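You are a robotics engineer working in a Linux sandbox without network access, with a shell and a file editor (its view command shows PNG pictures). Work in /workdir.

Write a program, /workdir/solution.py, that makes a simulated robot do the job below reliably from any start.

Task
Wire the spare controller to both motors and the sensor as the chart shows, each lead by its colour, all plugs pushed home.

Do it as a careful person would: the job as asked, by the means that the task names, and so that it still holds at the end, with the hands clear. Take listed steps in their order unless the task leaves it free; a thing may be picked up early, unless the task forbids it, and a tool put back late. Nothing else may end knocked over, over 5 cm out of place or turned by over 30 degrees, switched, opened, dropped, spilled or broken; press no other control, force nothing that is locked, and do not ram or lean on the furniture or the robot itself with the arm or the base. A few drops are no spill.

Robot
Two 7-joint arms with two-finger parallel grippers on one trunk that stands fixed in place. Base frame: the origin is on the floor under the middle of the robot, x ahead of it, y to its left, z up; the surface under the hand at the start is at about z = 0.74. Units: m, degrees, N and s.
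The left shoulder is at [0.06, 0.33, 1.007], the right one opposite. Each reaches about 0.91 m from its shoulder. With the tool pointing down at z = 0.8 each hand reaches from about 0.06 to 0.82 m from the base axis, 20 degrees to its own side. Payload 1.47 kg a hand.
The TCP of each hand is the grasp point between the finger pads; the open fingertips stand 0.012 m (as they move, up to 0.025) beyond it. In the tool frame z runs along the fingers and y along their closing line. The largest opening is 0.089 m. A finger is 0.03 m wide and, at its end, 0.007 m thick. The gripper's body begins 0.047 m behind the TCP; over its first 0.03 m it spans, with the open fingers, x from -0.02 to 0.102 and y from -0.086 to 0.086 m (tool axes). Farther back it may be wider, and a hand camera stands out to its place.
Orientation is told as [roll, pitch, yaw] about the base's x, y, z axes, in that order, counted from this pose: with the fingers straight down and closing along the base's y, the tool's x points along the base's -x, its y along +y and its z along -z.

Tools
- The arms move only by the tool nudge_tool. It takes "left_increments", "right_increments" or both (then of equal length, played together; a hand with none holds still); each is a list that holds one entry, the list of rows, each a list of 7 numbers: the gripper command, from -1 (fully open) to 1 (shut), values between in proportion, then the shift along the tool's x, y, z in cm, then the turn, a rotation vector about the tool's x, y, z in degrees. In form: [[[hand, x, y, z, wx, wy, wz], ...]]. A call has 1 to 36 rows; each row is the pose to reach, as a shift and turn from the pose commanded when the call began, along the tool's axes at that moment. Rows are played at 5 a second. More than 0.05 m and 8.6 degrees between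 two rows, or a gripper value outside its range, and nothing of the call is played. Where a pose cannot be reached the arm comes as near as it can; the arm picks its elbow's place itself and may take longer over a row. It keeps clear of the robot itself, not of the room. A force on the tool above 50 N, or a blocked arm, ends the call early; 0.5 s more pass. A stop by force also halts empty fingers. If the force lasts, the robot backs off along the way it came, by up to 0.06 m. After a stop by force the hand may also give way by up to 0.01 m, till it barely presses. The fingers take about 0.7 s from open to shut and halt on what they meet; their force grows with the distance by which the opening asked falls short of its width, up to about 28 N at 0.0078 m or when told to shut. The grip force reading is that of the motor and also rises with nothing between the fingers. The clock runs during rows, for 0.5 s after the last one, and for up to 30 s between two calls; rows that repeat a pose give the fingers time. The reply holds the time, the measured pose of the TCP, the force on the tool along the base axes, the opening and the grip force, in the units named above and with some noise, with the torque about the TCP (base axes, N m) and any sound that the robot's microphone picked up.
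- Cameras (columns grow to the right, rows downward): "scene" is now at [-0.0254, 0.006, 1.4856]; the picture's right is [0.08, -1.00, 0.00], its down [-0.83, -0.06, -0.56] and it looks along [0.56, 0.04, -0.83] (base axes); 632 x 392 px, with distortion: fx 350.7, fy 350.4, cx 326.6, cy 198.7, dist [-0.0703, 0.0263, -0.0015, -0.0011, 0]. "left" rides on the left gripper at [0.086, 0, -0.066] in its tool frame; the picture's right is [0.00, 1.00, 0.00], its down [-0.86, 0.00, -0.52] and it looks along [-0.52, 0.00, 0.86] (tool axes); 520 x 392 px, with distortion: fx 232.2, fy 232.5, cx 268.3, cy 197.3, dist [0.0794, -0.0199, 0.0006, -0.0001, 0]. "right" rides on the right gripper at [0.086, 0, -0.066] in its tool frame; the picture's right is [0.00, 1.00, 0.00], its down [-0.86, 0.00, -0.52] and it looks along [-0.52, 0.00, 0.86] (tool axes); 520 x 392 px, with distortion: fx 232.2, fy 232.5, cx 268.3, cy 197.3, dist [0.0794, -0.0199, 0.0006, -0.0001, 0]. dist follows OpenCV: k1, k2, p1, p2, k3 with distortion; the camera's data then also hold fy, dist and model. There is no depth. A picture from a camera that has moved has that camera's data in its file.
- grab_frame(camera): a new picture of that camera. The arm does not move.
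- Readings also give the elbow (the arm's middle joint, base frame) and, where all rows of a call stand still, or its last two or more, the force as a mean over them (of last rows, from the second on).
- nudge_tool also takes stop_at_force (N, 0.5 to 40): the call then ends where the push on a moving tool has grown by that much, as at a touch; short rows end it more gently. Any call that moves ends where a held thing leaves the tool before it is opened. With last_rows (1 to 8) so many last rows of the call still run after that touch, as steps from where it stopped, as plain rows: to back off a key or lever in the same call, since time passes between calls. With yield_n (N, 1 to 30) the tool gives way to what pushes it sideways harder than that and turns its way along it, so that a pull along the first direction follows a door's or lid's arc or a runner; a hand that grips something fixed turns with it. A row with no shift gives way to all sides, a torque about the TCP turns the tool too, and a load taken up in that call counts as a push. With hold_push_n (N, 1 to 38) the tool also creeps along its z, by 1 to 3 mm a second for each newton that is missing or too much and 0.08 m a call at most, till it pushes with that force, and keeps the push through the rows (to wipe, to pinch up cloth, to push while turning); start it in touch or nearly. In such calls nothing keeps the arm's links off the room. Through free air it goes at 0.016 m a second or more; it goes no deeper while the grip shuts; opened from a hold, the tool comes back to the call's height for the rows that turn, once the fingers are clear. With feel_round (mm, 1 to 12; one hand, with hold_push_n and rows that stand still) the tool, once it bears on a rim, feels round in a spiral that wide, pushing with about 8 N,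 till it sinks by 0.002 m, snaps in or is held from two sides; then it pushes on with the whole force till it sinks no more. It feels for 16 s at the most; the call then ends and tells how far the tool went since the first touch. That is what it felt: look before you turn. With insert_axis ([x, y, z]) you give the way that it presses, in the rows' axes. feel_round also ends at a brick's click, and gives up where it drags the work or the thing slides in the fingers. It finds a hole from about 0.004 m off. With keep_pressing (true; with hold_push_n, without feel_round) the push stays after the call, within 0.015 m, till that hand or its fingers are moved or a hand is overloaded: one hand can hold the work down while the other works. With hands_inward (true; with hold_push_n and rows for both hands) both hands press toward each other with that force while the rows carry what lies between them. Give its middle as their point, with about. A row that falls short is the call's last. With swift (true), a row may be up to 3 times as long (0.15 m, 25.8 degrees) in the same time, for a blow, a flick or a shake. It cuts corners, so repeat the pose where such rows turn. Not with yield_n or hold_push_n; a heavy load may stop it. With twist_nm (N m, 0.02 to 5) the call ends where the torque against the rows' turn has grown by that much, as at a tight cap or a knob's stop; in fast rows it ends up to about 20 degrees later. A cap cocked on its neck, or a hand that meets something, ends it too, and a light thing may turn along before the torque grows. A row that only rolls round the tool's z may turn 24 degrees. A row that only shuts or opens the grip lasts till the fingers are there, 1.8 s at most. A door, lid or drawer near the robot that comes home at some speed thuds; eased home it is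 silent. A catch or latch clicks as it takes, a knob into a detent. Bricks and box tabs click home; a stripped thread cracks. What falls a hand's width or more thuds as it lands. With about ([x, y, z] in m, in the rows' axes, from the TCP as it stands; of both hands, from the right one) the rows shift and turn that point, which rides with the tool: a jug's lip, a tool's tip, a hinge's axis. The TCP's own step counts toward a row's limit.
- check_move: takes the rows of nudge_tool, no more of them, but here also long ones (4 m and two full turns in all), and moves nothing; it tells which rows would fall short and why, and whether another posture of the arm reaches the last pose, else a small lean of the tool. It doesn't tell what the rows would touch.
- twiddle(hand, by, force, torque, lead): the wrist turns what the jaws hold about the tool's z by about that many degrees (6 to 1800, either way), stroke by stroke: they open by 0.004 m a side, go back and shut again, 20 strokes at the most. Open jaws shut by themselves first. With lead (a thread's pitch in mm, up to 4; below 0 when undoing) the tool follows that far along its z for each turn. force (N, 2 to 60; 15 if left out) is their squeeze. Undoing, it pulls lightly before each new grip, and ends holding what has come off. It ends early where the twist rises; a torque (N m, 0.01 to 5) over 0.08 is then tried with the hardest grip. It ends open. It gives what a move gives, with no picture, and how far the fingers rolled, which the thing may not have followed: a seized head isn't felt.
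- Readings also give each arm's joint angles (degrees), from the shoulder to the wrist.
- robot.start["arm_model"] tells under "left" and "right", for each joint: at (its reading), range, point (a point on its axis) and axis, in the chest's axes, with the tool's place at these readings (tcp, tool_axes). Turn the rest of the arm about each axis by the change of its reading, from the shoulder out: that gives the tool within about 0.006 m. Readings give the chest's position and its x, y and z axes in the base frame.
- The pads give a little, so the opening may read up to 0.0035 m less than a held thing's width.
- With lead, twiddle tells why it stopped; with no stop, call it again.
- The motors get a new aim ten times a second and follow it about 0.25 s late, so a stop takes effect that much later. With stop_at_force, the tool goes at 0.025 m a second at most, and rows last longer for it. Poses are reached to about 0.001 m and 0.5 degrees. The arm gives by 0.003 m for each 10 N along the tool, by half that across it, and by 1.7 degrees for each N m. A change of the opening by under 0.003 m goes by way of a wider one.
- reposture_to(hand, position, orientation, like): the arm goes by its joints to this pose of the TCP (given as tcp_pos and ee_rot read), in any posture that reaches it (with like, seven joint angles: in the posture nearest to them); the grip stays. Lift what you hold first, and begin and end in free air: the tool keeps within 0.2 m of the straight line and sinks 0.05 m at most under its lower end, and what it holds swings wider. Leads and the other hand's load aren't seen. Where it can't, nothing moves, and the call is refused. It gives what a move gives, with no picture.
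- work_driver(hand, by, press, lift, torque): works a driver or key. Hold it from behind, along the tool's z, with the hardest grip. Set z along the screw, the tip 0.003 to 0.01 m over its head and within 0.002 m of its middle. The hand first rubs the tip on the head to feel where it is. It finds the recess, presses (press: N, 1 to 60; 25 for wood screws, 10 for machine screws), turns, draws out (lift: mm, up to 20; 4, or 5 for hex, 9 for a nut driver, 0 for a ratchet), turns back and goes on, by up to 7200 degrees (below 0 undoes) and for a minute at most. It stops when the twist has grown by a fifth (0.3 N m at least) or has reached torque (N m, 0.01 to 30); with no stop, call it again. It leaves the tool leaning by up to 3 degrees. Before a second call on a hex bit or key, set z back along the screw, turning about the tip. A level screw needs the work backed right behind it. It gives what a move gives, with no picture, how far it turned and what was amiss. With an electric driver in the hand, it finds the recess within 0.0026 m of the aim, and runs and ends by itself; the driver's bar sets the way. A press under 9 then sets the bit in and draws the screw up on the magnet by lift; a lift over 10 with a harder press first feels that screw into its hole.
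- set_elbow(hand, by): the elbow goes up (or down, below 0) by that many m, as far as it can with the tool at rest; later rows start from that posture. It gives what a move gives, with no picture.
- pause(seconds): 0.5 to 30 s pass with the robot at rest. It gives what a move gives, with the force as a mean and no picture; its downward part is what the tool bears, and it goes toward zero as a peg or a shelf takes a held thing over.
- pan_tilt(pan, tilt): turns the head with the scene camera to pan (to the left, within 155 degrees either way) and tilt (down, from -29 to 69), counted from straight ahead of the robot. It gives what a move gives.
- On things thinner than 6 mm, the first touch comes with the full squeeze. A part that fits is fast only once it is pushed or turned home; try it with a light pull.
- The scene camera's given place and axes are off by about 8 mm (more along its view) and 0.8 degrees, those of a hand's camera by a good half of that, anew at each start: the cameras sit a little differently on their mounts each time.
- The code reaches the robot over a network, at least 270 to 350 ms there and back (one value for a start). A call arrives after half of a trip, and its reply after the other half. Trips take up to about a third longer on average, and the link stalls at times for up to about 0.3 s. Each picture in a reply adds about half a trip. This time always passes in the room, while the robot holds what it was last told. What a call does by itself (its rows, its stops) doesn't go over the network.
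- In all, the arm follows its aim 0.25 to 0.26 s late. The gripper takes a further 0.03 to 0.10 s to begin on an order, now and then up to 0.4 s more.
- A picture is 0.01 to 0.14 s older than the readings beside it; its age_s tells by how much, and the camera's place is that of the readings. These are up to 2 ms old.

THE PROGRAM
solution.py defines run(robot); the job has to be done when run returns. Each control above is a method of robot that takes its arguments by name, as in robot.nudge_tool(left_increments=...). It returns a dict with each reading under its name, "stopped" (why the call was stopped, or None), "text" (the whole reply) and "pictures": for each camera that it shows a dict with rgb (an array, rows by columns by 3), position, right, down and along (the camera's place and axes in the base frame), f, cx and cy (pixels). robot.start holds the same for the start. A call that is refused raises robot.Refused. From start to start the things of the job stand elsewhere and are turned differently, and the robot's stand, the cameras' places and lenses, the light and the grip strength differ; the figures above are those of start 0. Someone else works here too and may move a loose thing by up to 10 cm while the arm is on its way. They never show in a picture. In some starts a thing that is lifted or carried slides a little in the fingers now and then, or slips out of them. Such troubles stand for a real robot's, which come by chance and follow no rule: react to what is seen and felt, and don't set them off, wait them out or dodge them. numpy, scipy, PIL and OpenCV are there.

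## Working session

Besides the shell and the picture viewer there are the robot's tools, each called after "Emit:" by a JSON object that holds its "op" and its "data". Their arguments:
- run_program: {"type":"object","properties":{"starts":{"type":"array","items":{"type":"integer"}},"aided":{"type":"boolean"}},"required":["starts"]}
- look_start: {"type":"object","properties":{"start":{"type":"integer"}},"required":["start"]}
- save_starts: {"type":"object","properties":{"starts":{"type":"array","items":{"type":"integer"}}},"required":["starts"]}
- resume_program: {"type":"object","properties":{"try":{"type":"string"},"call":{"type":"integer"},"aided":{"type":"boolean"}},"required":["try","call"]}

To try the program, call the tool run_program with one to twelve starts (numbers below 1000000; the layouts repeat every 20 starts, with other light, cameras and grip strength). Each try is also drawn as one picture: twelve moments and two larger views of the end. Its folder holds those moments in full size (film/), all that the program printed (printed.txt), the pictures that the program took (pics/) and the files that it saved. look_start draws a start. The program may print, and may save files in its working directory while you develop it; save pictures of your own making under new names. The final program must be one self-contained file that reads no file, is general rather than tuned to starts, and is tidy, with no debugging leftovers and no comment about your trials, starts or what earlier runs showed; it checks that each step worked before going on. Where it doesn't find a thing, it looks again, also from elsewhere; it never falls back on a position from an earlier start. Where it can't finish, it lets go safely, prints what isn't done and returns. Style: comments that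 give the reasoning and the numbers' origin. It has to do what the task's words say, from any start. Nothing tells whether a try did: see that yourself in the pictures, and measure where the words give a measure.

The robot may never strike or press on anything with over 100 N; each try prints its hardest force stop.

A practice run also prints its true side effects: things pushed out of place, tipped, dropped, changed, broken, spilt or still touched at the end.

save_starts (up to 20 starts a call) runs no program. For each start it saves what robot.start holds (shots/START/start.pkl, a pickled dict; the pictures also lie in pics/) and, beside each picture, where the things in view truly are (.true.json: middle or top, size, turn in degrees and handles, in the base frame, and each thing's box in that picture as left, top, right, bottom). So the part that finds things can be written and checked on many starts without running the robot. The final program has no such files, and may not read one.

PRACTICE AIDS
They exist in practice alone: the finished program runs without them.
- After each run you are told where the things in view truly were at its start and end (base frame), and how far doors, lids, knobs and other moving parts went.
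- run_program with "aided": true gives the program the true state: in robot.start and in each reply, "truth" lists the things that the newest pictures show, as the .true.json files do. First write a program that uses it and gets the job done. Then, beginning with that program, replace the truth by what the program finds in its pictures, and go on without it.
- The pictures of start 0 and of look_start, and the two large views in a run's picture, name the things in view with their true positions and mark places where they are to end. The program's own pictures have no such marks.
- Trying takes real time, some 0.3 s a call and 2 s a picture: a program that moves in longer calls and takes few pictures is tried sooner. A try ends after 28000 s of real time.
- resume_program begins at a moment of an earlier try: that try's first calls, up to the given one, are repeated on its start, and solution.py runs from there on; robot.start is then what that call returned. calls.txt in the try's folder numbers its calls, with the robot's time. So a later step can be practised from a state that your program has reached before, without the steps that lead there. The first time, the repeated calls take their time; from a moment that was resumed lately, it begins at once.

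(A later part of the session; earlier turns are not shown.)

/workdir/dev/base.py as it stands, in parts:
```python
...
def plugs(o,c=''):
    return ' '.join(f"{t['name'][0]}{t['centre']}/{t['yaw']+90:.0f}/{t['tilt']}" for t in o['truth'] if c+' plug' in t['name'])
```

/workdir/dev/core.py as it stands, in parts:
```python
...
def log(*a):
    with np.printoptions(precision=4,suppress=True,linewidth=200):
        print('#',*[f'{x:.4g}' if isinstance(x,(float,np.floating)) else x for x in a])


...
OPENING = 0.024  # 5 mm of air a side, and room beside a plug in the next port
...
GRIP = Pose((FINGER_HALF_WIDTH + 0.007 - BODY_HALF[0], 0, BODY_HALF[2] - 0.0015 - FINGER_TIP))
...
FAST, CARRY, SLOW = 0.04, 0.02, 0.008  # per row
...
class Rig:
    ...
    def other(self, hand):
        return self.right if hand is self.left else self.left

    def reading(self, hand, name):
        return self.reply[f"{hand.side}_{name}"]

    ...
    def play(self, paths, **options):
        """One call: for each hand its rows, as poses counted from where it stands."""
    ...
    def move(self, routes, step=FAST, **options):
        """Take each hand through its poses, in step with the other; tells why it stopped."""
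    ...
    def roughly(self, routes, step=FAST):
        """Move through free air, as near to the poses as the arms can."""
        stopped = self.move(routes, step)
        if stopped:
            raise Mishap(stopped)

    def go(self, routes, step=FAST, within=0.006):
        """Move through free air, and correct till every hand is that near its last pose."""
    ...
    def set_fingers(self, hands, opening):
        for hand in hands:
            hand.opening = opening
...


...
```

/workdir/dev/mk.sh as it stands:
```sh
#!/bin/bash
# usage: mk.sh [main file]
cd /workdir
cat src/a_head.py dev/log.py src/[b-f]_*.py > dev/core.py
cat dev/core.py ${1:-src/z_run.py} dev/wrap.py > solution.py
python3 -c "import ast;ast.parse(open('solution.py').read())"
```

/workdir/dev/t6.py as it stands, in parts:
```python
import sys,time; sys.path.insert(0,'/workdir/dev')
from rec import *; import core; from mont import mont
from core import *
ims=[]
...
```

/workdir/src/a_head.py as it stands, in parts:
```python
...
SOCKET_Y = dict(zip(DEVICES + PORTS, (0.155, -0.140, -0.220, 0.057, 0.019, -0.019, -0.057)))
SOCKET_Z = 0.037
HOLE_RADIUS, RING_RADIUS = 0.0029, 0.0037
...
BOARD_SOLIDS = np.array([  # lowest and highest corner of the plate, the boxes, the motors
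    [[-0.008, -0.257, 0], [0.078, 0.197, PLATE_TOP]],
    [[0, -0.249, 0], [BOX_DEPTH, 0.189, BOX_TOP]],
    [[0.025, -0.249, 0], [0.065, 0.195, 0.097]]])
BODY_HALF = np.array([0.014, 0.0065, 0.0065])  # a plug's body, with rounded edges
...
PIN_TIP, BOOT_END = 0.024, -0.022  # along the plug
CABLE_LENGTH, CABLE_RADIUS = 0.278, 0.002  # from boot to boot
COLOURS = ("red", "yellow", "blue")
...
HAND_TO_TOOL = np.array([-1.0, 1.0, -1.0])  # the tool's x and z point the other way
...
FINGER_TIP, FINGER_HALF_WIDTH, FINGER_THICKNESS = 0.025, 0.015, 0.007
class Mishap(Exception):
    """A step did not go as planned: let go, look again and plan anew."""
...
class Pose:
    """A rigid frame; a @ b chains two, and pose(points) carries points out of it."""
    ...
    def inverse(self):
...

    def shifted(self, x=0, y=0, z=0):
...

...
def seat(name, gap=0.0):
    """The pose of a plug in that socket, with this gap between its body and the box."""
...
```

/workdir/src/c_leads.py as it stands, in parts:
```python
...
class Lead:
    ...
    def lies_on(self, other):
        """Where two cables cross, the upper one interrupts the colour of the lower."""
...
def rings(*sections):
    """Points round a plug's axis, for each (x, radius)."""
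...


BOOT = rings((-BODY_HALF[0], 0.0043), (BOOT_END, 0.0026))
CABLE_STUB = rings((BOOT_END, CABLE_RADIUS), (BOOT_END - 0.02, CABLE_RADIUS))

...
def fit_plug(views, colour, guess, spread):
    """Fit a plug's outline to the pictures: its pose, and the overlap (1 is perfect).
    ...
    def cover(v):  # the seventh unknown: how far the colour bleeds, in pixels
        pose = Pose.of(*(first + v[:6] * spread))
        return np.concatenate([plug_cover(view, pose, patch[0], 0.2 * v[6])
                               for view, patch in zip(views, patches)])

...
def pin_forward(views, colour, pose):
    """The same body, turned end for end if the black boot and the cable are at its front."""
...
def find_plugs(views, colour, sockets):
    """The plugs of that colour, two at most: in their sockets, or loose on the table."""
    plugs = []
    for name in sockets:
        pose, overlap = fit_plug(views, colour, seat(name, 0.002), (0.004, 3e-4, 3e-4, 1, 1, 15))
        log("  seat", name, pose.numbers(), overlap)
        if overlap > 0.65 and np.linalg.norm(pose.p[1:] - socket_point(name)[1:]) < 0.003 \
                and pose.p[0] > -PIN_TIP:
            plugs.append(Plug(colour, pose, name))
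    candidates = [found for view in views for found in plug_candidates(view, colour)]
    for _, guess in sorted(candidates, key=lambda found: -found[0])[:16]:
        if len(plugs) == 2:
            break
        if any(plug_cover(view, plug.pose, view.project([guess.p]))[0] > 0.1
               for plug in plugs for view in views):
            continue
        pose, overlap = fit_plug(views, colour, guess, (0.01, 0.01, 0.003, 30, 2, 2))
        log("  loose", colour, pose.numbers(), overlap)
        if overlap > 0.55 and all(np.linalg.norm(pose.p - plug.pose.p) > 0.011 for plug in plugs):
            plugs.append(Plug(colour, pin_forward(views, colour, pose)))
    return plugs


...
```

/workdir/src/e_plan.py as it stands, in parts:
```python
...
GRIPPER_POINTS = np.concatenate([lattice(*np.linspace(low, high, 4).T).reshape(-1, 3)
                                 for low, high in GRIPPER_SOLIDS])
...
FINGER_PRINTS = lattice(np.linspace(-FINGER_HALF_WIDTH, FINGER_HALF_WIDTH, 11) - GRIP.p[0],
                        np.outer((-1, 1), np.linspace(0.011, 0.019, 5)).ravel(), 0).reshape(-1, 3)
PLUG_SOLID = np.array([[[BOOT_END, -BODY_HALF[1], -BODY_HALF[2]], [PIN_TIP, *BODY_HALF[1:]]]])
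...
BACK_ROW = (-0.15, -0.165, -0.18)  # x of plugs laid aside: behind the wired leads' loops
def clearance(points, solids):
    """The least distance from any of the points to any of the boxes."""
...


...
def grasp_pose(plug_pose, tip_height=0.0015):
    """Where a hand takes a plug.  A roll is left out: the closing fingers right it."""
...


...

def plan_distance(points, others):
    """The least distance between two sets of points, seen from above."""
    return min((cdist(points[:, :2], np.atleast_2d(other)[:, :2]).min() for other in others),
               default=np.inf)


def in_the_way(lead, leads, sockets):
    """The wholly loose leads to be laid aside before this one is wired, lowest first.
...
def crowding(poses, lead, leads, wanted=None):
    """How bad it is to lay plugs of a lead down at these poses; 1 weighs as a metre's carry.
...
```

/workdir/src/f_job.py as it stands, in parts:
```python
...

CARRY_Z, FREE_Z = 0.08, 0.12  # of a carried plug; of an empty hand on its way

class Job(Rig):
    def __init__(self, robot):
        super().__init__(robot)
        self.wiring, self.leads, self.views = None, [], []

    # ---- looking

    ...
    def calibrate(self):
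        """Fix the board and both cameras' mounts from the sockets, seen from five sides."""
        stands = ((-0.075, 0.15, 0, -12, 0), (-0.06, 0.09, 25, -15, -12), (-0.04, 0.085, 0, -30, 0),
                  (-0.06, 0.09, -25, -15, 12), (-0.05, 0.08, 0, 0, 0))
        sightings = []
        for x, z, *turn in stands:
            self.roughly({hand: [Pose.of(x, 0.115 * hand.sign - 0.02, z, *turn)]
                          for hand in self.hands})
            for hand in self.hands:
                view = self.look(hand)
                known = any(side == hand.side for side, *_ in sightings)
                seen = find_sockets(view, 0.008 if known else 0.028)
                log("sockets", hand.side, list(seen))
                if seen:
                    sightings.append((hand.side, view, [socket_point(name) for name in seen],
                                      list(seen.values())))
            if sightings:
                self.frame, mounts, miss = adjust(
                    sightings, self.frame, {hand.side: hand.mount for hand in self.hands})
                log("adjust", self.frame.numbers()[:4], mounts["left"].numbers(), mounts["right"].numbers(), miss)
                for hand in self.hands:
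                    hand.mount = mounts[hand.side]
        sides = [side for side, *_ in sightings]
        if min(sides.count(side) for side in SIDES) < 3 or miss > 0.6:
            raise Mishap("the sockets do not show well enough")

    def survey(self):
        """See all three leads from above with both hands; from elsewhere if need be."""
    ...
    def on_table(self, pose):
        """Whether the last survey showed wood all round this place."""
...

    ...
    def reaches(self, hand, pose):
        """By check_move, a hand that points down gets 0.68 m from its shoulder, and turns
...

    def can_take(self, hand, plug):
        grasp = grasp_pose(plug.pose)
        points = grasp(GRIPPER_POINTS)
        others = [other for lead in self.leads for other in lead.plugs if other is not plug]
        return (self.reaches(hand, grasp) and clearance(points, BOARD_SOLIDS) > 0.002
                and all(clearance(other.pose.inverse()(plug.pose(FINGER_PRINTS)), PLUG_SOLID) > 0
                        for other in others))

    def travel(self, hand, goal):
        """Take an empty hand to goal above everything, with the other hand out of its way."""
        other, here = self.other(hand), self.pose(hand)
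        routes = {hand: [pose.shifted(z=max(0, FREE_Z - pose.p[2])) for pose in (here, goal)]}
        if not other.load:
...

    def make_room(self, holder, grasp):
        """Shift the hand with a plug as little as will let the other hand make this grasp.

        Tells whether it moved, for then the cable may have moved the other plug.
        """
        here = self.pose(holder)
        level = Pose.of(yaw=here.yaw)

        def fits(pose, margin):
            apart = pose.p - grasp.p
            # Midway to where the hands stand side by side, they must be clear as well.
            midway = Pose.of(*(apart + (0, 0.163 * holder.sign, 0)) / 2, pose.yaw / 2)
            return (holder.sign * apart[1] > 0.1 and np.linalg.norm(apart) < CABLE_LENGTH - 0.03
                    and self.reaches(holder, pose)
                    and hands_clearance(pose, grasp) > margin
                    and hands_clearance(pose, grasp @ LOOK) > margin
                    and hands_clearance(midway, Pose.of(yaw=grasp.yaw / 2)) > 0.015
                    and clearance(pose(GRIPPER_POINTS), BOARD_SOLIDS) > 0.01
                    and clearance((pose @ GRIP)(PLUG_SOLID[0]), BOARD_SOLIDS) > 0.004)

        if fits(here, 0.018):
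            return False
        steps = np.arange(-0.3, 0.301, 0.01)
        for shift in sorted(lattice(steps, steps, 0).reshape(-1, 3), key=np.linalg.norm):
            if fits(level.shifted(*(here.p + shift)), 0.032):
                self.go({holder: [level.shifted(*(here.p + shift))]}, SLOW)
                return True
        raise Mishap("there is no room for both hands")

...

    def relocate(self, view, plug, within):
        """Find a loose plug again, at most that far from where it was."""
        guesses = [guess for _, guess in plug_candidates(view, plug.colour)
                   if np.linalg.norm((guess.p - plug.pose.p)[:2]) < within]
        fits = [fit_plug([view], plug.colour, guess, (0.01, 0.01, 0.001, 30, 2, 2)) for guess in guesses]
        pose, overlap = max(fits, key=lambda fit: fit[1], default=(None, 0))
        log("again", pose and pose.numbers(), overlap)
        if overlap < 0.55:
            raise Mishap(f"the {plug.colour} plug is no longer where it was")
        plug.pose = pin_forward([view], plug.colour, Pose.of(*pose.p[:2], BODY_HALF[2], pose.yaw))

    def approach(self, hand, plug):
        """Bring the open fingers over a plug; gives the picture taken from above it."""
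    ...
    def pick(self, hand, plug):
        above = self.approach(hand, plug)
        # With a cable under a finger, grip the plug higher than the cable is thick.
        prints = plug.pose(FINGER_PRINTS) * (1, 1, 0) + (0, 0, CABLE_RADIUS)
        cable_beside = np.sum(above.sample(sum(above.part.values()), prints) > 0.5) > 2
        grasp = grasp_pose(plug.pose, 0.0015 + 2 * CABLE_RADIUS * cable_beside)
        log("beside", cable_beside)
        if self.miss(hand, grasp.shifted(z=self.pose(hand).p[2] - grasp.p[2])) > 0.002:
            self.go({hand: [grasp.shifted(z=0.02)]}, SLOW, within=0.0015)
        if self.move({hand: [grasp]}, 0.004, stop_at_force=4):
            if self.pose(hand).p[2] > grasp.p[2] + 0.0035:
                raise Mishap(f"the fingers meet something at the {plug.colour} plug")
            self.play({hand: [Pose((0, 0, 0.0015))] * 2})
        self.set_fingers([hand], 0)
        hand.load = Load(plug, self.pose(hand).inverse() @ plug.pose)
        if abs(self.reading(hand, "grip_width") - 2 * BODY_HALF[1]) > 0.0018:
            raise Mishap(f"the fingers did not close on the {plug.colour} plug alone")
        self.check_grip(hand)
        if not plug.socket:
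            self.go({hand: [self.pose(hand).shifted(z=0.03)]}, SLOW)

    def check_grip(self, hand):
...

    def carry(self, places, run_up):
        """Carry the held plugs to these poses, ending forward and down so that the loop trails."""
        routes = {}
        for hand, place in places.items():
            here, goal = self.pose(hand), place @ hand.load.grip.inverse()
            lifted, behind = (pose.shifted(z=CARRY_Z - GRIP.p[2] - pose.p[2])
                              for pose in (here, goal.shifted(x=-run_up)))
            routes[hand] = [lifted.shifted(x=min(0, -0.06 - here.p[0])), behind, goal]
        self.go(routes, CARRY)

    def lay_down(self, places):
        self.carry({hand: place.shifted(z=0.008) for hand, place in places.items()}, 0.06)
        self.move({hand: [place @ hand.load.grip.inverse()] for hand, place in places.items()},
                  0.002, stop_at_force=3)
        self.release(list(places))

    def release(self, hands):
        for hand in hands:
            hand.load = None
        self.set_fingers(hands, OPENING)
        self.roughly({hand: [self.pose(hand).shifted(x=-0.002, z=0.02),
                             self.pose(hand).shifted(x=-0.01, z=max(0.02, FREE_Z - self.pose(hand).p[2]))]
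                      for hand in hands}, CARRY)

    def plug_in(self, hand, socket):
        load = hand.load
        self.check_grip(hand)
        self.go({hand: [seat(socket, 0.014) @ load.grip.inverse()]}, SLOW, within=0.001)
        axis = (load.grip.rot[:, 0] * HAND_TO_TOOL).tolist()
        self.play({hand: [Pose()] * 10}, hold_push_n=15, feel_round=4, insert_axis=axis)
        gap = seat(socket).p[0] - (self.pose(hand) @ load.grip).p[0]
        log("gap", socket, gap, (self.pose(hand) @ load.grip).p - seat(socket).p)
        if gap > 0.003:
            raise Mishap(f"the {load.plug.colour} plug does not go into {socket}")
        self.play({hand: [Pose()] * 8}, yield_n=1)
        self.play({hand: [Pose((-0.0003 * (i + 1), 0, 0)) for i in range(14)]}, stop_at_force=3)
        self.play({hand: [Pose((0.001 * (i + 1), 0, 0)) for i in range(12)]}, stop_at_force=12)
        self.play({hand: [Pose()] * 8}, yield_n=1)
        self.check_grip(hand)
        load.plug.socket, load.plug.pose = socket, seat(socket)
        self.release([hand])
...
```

```bash
cd /workdir; cat > dev/ed.py <<'E'
def sub(f,a,b):
    f='/workdir/'+f; s=open(f).read(); assert s.count(a)>=1,(f,a); open(f,'w').write(s.replace(a,b))
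def between(f,a,b,new):
    f='/workdir/'+f; s=open(f).read(); i=s.index(a); j=s.index(b,i+1) if b else len(s); open(f,'w').write(s[:i]+new+s[j:])
E
cat > /tmp/e.py <<'EOF'
import sys; sys.path.insert(0,'/workdir/dev')
from ed import *
sub('src/a_head.py','SOCKET_Z = 0.037','SOCKET_Z = 0.038')
sub('src/c_leads.py','''BOOT = rings((-BODY_HALF[0], 0.0043), (BOOT_END, 0.0026))
CABLE_STUB = rings((BOOT_END, CABLE_RADIUS), (BOOT_END - 0.02, CABLE_RADIUS))''','''# Colour bleeds into black, so the boot looks half a millimetre smaller than it is.
BOOT = rings((-BODY_HALF[0] - 0.0005, 0.0038), (BOOT_END, 0.0022))
CABLE_STUB = rings((BOOT_END + 0.0005, CABLE_RADIUS), (BOOT_END - 0.02, CABLE_RADIUS))''')
sub('src/c_leads.py','0.2 * v[6]','0.35 * v[6]')
sub('src/c_leads.py','''        pose, overlap = fit_plug(views, colour, guess, (0.01, 0.01, 0.003, 30, 2, 2))''','''        pose, overlap = fit_plug(views, colour, pin_forward(views, colour, guess),
                                 (0.01, 0.01, 0.003, 30, 2, 2))''')
sub('src/c_leads.py','(0.004, 3e-4, 3e-4, 1, 1, 15)','(0.004, 3e-4, 3e-4, 1, 1, 2)')
J='src/f_job.py'
between(J,'    def can_take(','    def make_room(','''    def rise(self, hands):
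        """Lift empty hands clear of all plugs and cables, and a little away from the boxes."""
        low = {hand: self.pose(hand) for hand in hands if self.pose(hand).p[2] < FREE_Z - 0.01}
        if low:
            self.roughly({hand: [pose.shifted(x=-0.006, z=FREE_Z - pose.p[2])]
                          for hand, pose in low.items()}, CARRY)

    def step_aside(self, idle, goal):
        """Take an empty hand well away from where the other one is going."""
        self.rise([idle])
        aside = max(idle.sign * self.pose(idle).p[1], idle.sign * goal.p[1] + 0.27,
                    idle.sign * self.pose(self.other(idle)).p[1] + 0.2)
        self.roughly({idle: [Pose((-0.1, idle.sign * aside, 0.2))]})

    def travel(self, hand, goal):
        """Take an empty hand to goal, over everything on the table."""
        if not self.other(hand).load:
            self.step_aside(self.other(hand), goal)
        self.rise([hand])
        self.go({hand: [goal.shifted(z=max(0, FREE_Z - goal.p[2])), goal]})

''')
sub(J,'    def relocate(','''    def can_take(self, hand, plug):
        """Whether the hand gets to this plug untouched, and has not failed on it twice."""
        grasp = grasp_pose(plug.pose)
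        prints = plug.pose(FINGER_PRINTS)
        others = [other for lead in self.leads for other in lead.plugs if other is not plug]
        failures = sum(failed is hand and np.linalg.norm(place - plug.pose.p) < 0.01
                       for failed, place in self.failed_picks)
        return (failures < 3 and self.reaches(hand, grasp)
                and clearance(grasp(GRIPPER_POINTS), BOARD_SOLIDS) > 0.002
                and all(clearance(other.pose.inverse()(prints), PLUG_SOLID) > 0 for other in others))

    def relocate(''')
sub(J,'''        above = self.approach(hand, plug)
''','''        self.failed_picks.append((hand, plug.pose.p))  # till it has worked
        above = self.approach(hand, plug)
''')
sub(J,'''        self.check_grip(hand)
        if not plug.socket:
''','''        self.check_grip(hand)
        self.failed_picks.pop()
        if not plug.socket:
''')
sub(J,"self.wiring, self.leads, self.views = None, [], []\n","self.wiring, self.leads, self.views = None, [], []\n        self.calibrated, self.failed_picks, self.laid_aside = False, [], 0\n")
sub(J,"CARRY_Z, FREE_Z = 0.08, 0.12","CARRY_Z, FREE_Z = 0.07, 0.11")
sub(J,'''            raise Mishap("the sockets do not show well enough")
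''','''            raise Mishap("the sockets do not show well enough")
        self.calibrated = True
''')
sub(J,"fits = [fit_plug([view], plug.colour, guess, (0.01","fits = [fit_plug([view], plug.colour, pin_forward([view], plug.colour, guess), (0.01")
between(J,'    def carry(',None,'''    def carry(self, places, run_up):
        """Carry the held plugs to these poses, ending forward and down so that the loop trails."""
        routes = {}
        for hand, place in places.items():
            here, goal = self.pose(hand), place @ hand.load.grip.inverse()
            if not self.other(hand).load:
                self.step_aside(self.other(hand), goal)
            backed = here.shifted(x=min(0, -0.05 - here.p[0]))  # the pin out of any socket
            routes[hand] = [backed, *(pose.shifted(z=CARRY_Z - GRIP.p[2] - pose.p[2])
                                      for pose in (backed, goal.shifted(x=-run_up))), goal]
        self.go(routes, CARRY)

    def lay_down(self, rows, wanted=None):
        places = self.free_places(rows, wanted)
        self.carry({hand: place.shifted(z=0.008) for hand, place in places.items()}, 0.04)
        self.move({hand: [place @ hand.load.grip.inverse()] for hand, place in places.items()},
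                  0.002, stop_at_force=3)
        self.release(list(places))

    def release(self, hands):
        for hand in hands:
            hand.load = None
        self.set_fingers(hands, OPENING)
        self.rise(hands)

    def plug_in(self, hand, socket):
        load = hand.load
        self.check_grip(hand)
        self.go({hand: [seat(socket, 0.014) @ load.grip.inverse()]}, SLOW, within=0.001)
        axis = (load.grip.rot[:, 0] * HAND_TO_TOOL).tolist()
        self.play({hand: [Pose()] * 10}, hold_push_n=15, feel_round=4, insert_axis=axis)
        gap = seat(socket).p[0] - (self.pose(hand) @ load.grip).p[0]
        log("gap", socket, gap, (self.pose(hand) @ load.grip).p - seat(socket).p)
        if gap > 0.003:
            raise Mishap(f"the {load.plug.colour} plug does not go into {socket}")
        self.play({hand: [Pose()] * 5}, yield_n=1)
        self.play({hand: [Pose((-0.0003 * (i + 1), 0, 0)) for i in range(14)]}, stop_at_force=3)
        self.play({hand: [Pose((0.001 * (i + 1), 0, 0)) for i in range(12)]}, stop_at_force=12)
        self.check_grip(hand)
        load.plug.socket, load.plug.pose = socket, seat(socket)
        self.release([hand])

    # ---- handling a lead

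    @property
    def loaded(self):
        return [hand for hand in self.hands if hand.load]

    def take(self, lead):
        """Take a plug in each hand, or else one plug in whichever hand gets at it."""
        pairs = list(zip(self.hands, lead.plugs))
        if len(lead.loose) == 2 and all(self.can_take(*pair) for pair in pairs):
            # The hand that reaches across goes first, and then makes room toward its own side.
            middle = self.frame((lead.plugs[0].pose.p + lead.plugs[1].pose.p) / 2)
            for hand, plug in pairs if middle[1] < 0 else pairs[::-1]:
                self.pick(hand, plug)
            return
        options = [(hand, plug) for hand in self.hands for plug in lead.loose if self.can_take(hand, plug)]
        if not options:
            raise Mishap(f"no hand gets at a {lead.colour} plug")
        self.pick(*max(options, key=lambda option: (bool(self.socket_for(option[0], lead)),
                                                    option[0].sign * self.frame(option[1].pose.p)[1])))

    def socket_for(self, hand, lead):
        """An empty socket of this lead that the hand reaches, its own side's first."""
        filled = [plug.socket for plug in lead.plugs]
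        return next((name for name in self.wiring[lead.colour][::hand.sign]
                     if name not in filled and self.reaches(hand, seat(name, 0.01))), None)

    def free_places(self, rows, wanted):
        """The best poses on the table, at one of these x, for the plugs in the hands."""
        hands = self.loaded
        lead = self.leads[COLOURS.index(hands[0].load.plug.colour)]
        origin = np.mean([self.pose(hand).p for hand in hands], 0)
        options = []
        for x, y, span in itertools.product(rows, np.arange(-0.35, 0.25, 0.01),
                                            (0.17, 0.2) if len(hands) == 2 else (0,)):
            places = {hand: Pose((x, y + hand.sign * span / 2, BODY_HALF[2])) for hand in hands}
            if all(self.reaches(hand, place) and self.reaches(hand, place.shifted(x=-0.05))
                   and all(has_slack(place, plug.pose) for plug in lead.plugs if plug.socket)
                   and self.on_table(place) for hand, place in places.items()):
                cost = crowding(list(places.values()), lead, self.leads, wanted)
                options.append((cost + np.hypot(x - origin[0], y - origin[1]) + span, places))
        if not options:
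            raise Mishap("there is no free place on the table")
        log("place", min(option[0] for option in options))
        return min(options, key=lambda option: option[0])[1]

    def wire(self, lead):
        self.take(lead)
        sockets = {hand: self.socket_for(hand, lead) for hand in self.loaded}
        if None in sockets.values():
            raise Mishap(f"the {lead.colour} plug has to change hands")
        self.carry({hand: seat(socket, 0.022) for hand, socket in sockets.items()}, 0.04)
        for hand, socket in sockets.items():
            self.plug_in(hand, socket)

    def let_go(self):
        """Lay down whatever is still held, and lift the hands."""
        done = [hand for hand in self.loaded if self.reading(hand, "grip_width") < 0.001
                or self.pose(hand).p[2] < FINGER_TIP + 0.012]
        if done:
            self.release(done)
        if self.loaded:
            self.lay_down(np.arange(-0.05, -0.19, -0.02))
        self.rise(self.hands)

    def advance(self):
        """Take the next step that the survey calls for; False if there is none."""
        waiting = {lead: in_the_way(lead, self.leads, self.wiring[lead.colour])
                   for lead in self.leads if lead.loose}
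        log("STATE", {lead.colour: [other.colour for other in waiting[lead]] for lead in waiting})
        if not waiting:
            return False
        lead = min(waiting, key=lambda lead: (len(waiting[lead]), len(lead.loose)))
        if waiting[lead] and self.laid_aside < 6:
            self.take(min(waiting[lead], key=lambda lower: sum(
                other.lies_on(lower) for other in waiting if other is not lower)))
            self.lay_down(BACK_ROW, lead)
            self.laid_aside += 1
        else:
            self.wire(lead)
        return True


''')
sub('src/e_plan.py','def plan_distance(','''def has_slack(one, other):
    """Whether the cable joins two plugs with 3.5 cm to spare for a bend at either end."""
    bend = (BOOT_END - 0.035, 0, 0)
    return np.linalg.norm(one(bend) - other(bend)) < CABLE_LENGTH - 2 * 0.035


def plan_distance(''')
EOF
python3 /tmp/e.py; cat src/z_run.py; bash dev/mk.sh; python3 dev/t6.py 008_start20
cat > dev/sum.sh <<'E'
#!/bin/bash
# usage: sum.sh run-number
for d in /workdir/runs/$1_*; do echo "== $(basename $d)"; grep -hE 'STATE|Looking|CRASH|Error|All six|Not done|out of reach|thud|pop' $d/printed.txt | sed -E "s/'//g; s/(yellow|red|blue)/\U\1/g; s/YELLOW/Y/g; s/RED/R/g; s/BLUE/B/g; s/^([0-9]+) nudge.* ((left|right) hand out of reach)/\1 \2/; s/approached as far as the arm can//" | cut -c1-${2:-200}; done
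E
```

```text
def run(robot):
    job = Job(robot)
    for _ in range(12):
        try:
            if not job.calibrated:
                job.study()
                job.calibrate()
            job.let_go()
            job.survey()
            if not job.advance():
                print("All six plugs are home, as the chart shows.")
                return
        except (Mishap, robot.Refused) as mishap:
            print(f"Looking again: {mishap}.")
# blue right [ 0.9801 -0.9958  0.0561  0.6065  0.7486  2.5264] 0.005556 0.9383 0.4343
# blue left [ 1.2875 -0.9564 -0.4743 -0.3369 -1.09   -0.1733] 0.005026 0.9412 0.4543
# red right [ 0.5162 -0.7494  0.1501 -0.172   0.8085 -0.1185] 0.00565 0.9442 0.3847
# red left [ 1.0325 -0.3728  0.0299  0.4345 -0.3693  0.2049] 0.00553 0.9497 0.3735
# yellow left [ 0.6738 -0.3396  0.1656  0.7347 -0.4798  7.7757] 0.005666 0.9362 0.6052
# yellow right [  0.5605  -1.3918  -0.7841  -0.9329   0.6105 -11.8958] 0.004716 0.9367 0.5123
# blue right [ 0.2586 -1.4288  0.1485  0.5837  0.7322  2.4338] 0.005649 0.937 0.5472
# blue left [ 1.3627 -0.6606 -0.8196  0.8348 -1.3592  1.6429] 0.00468 0.9421 0.4967
```

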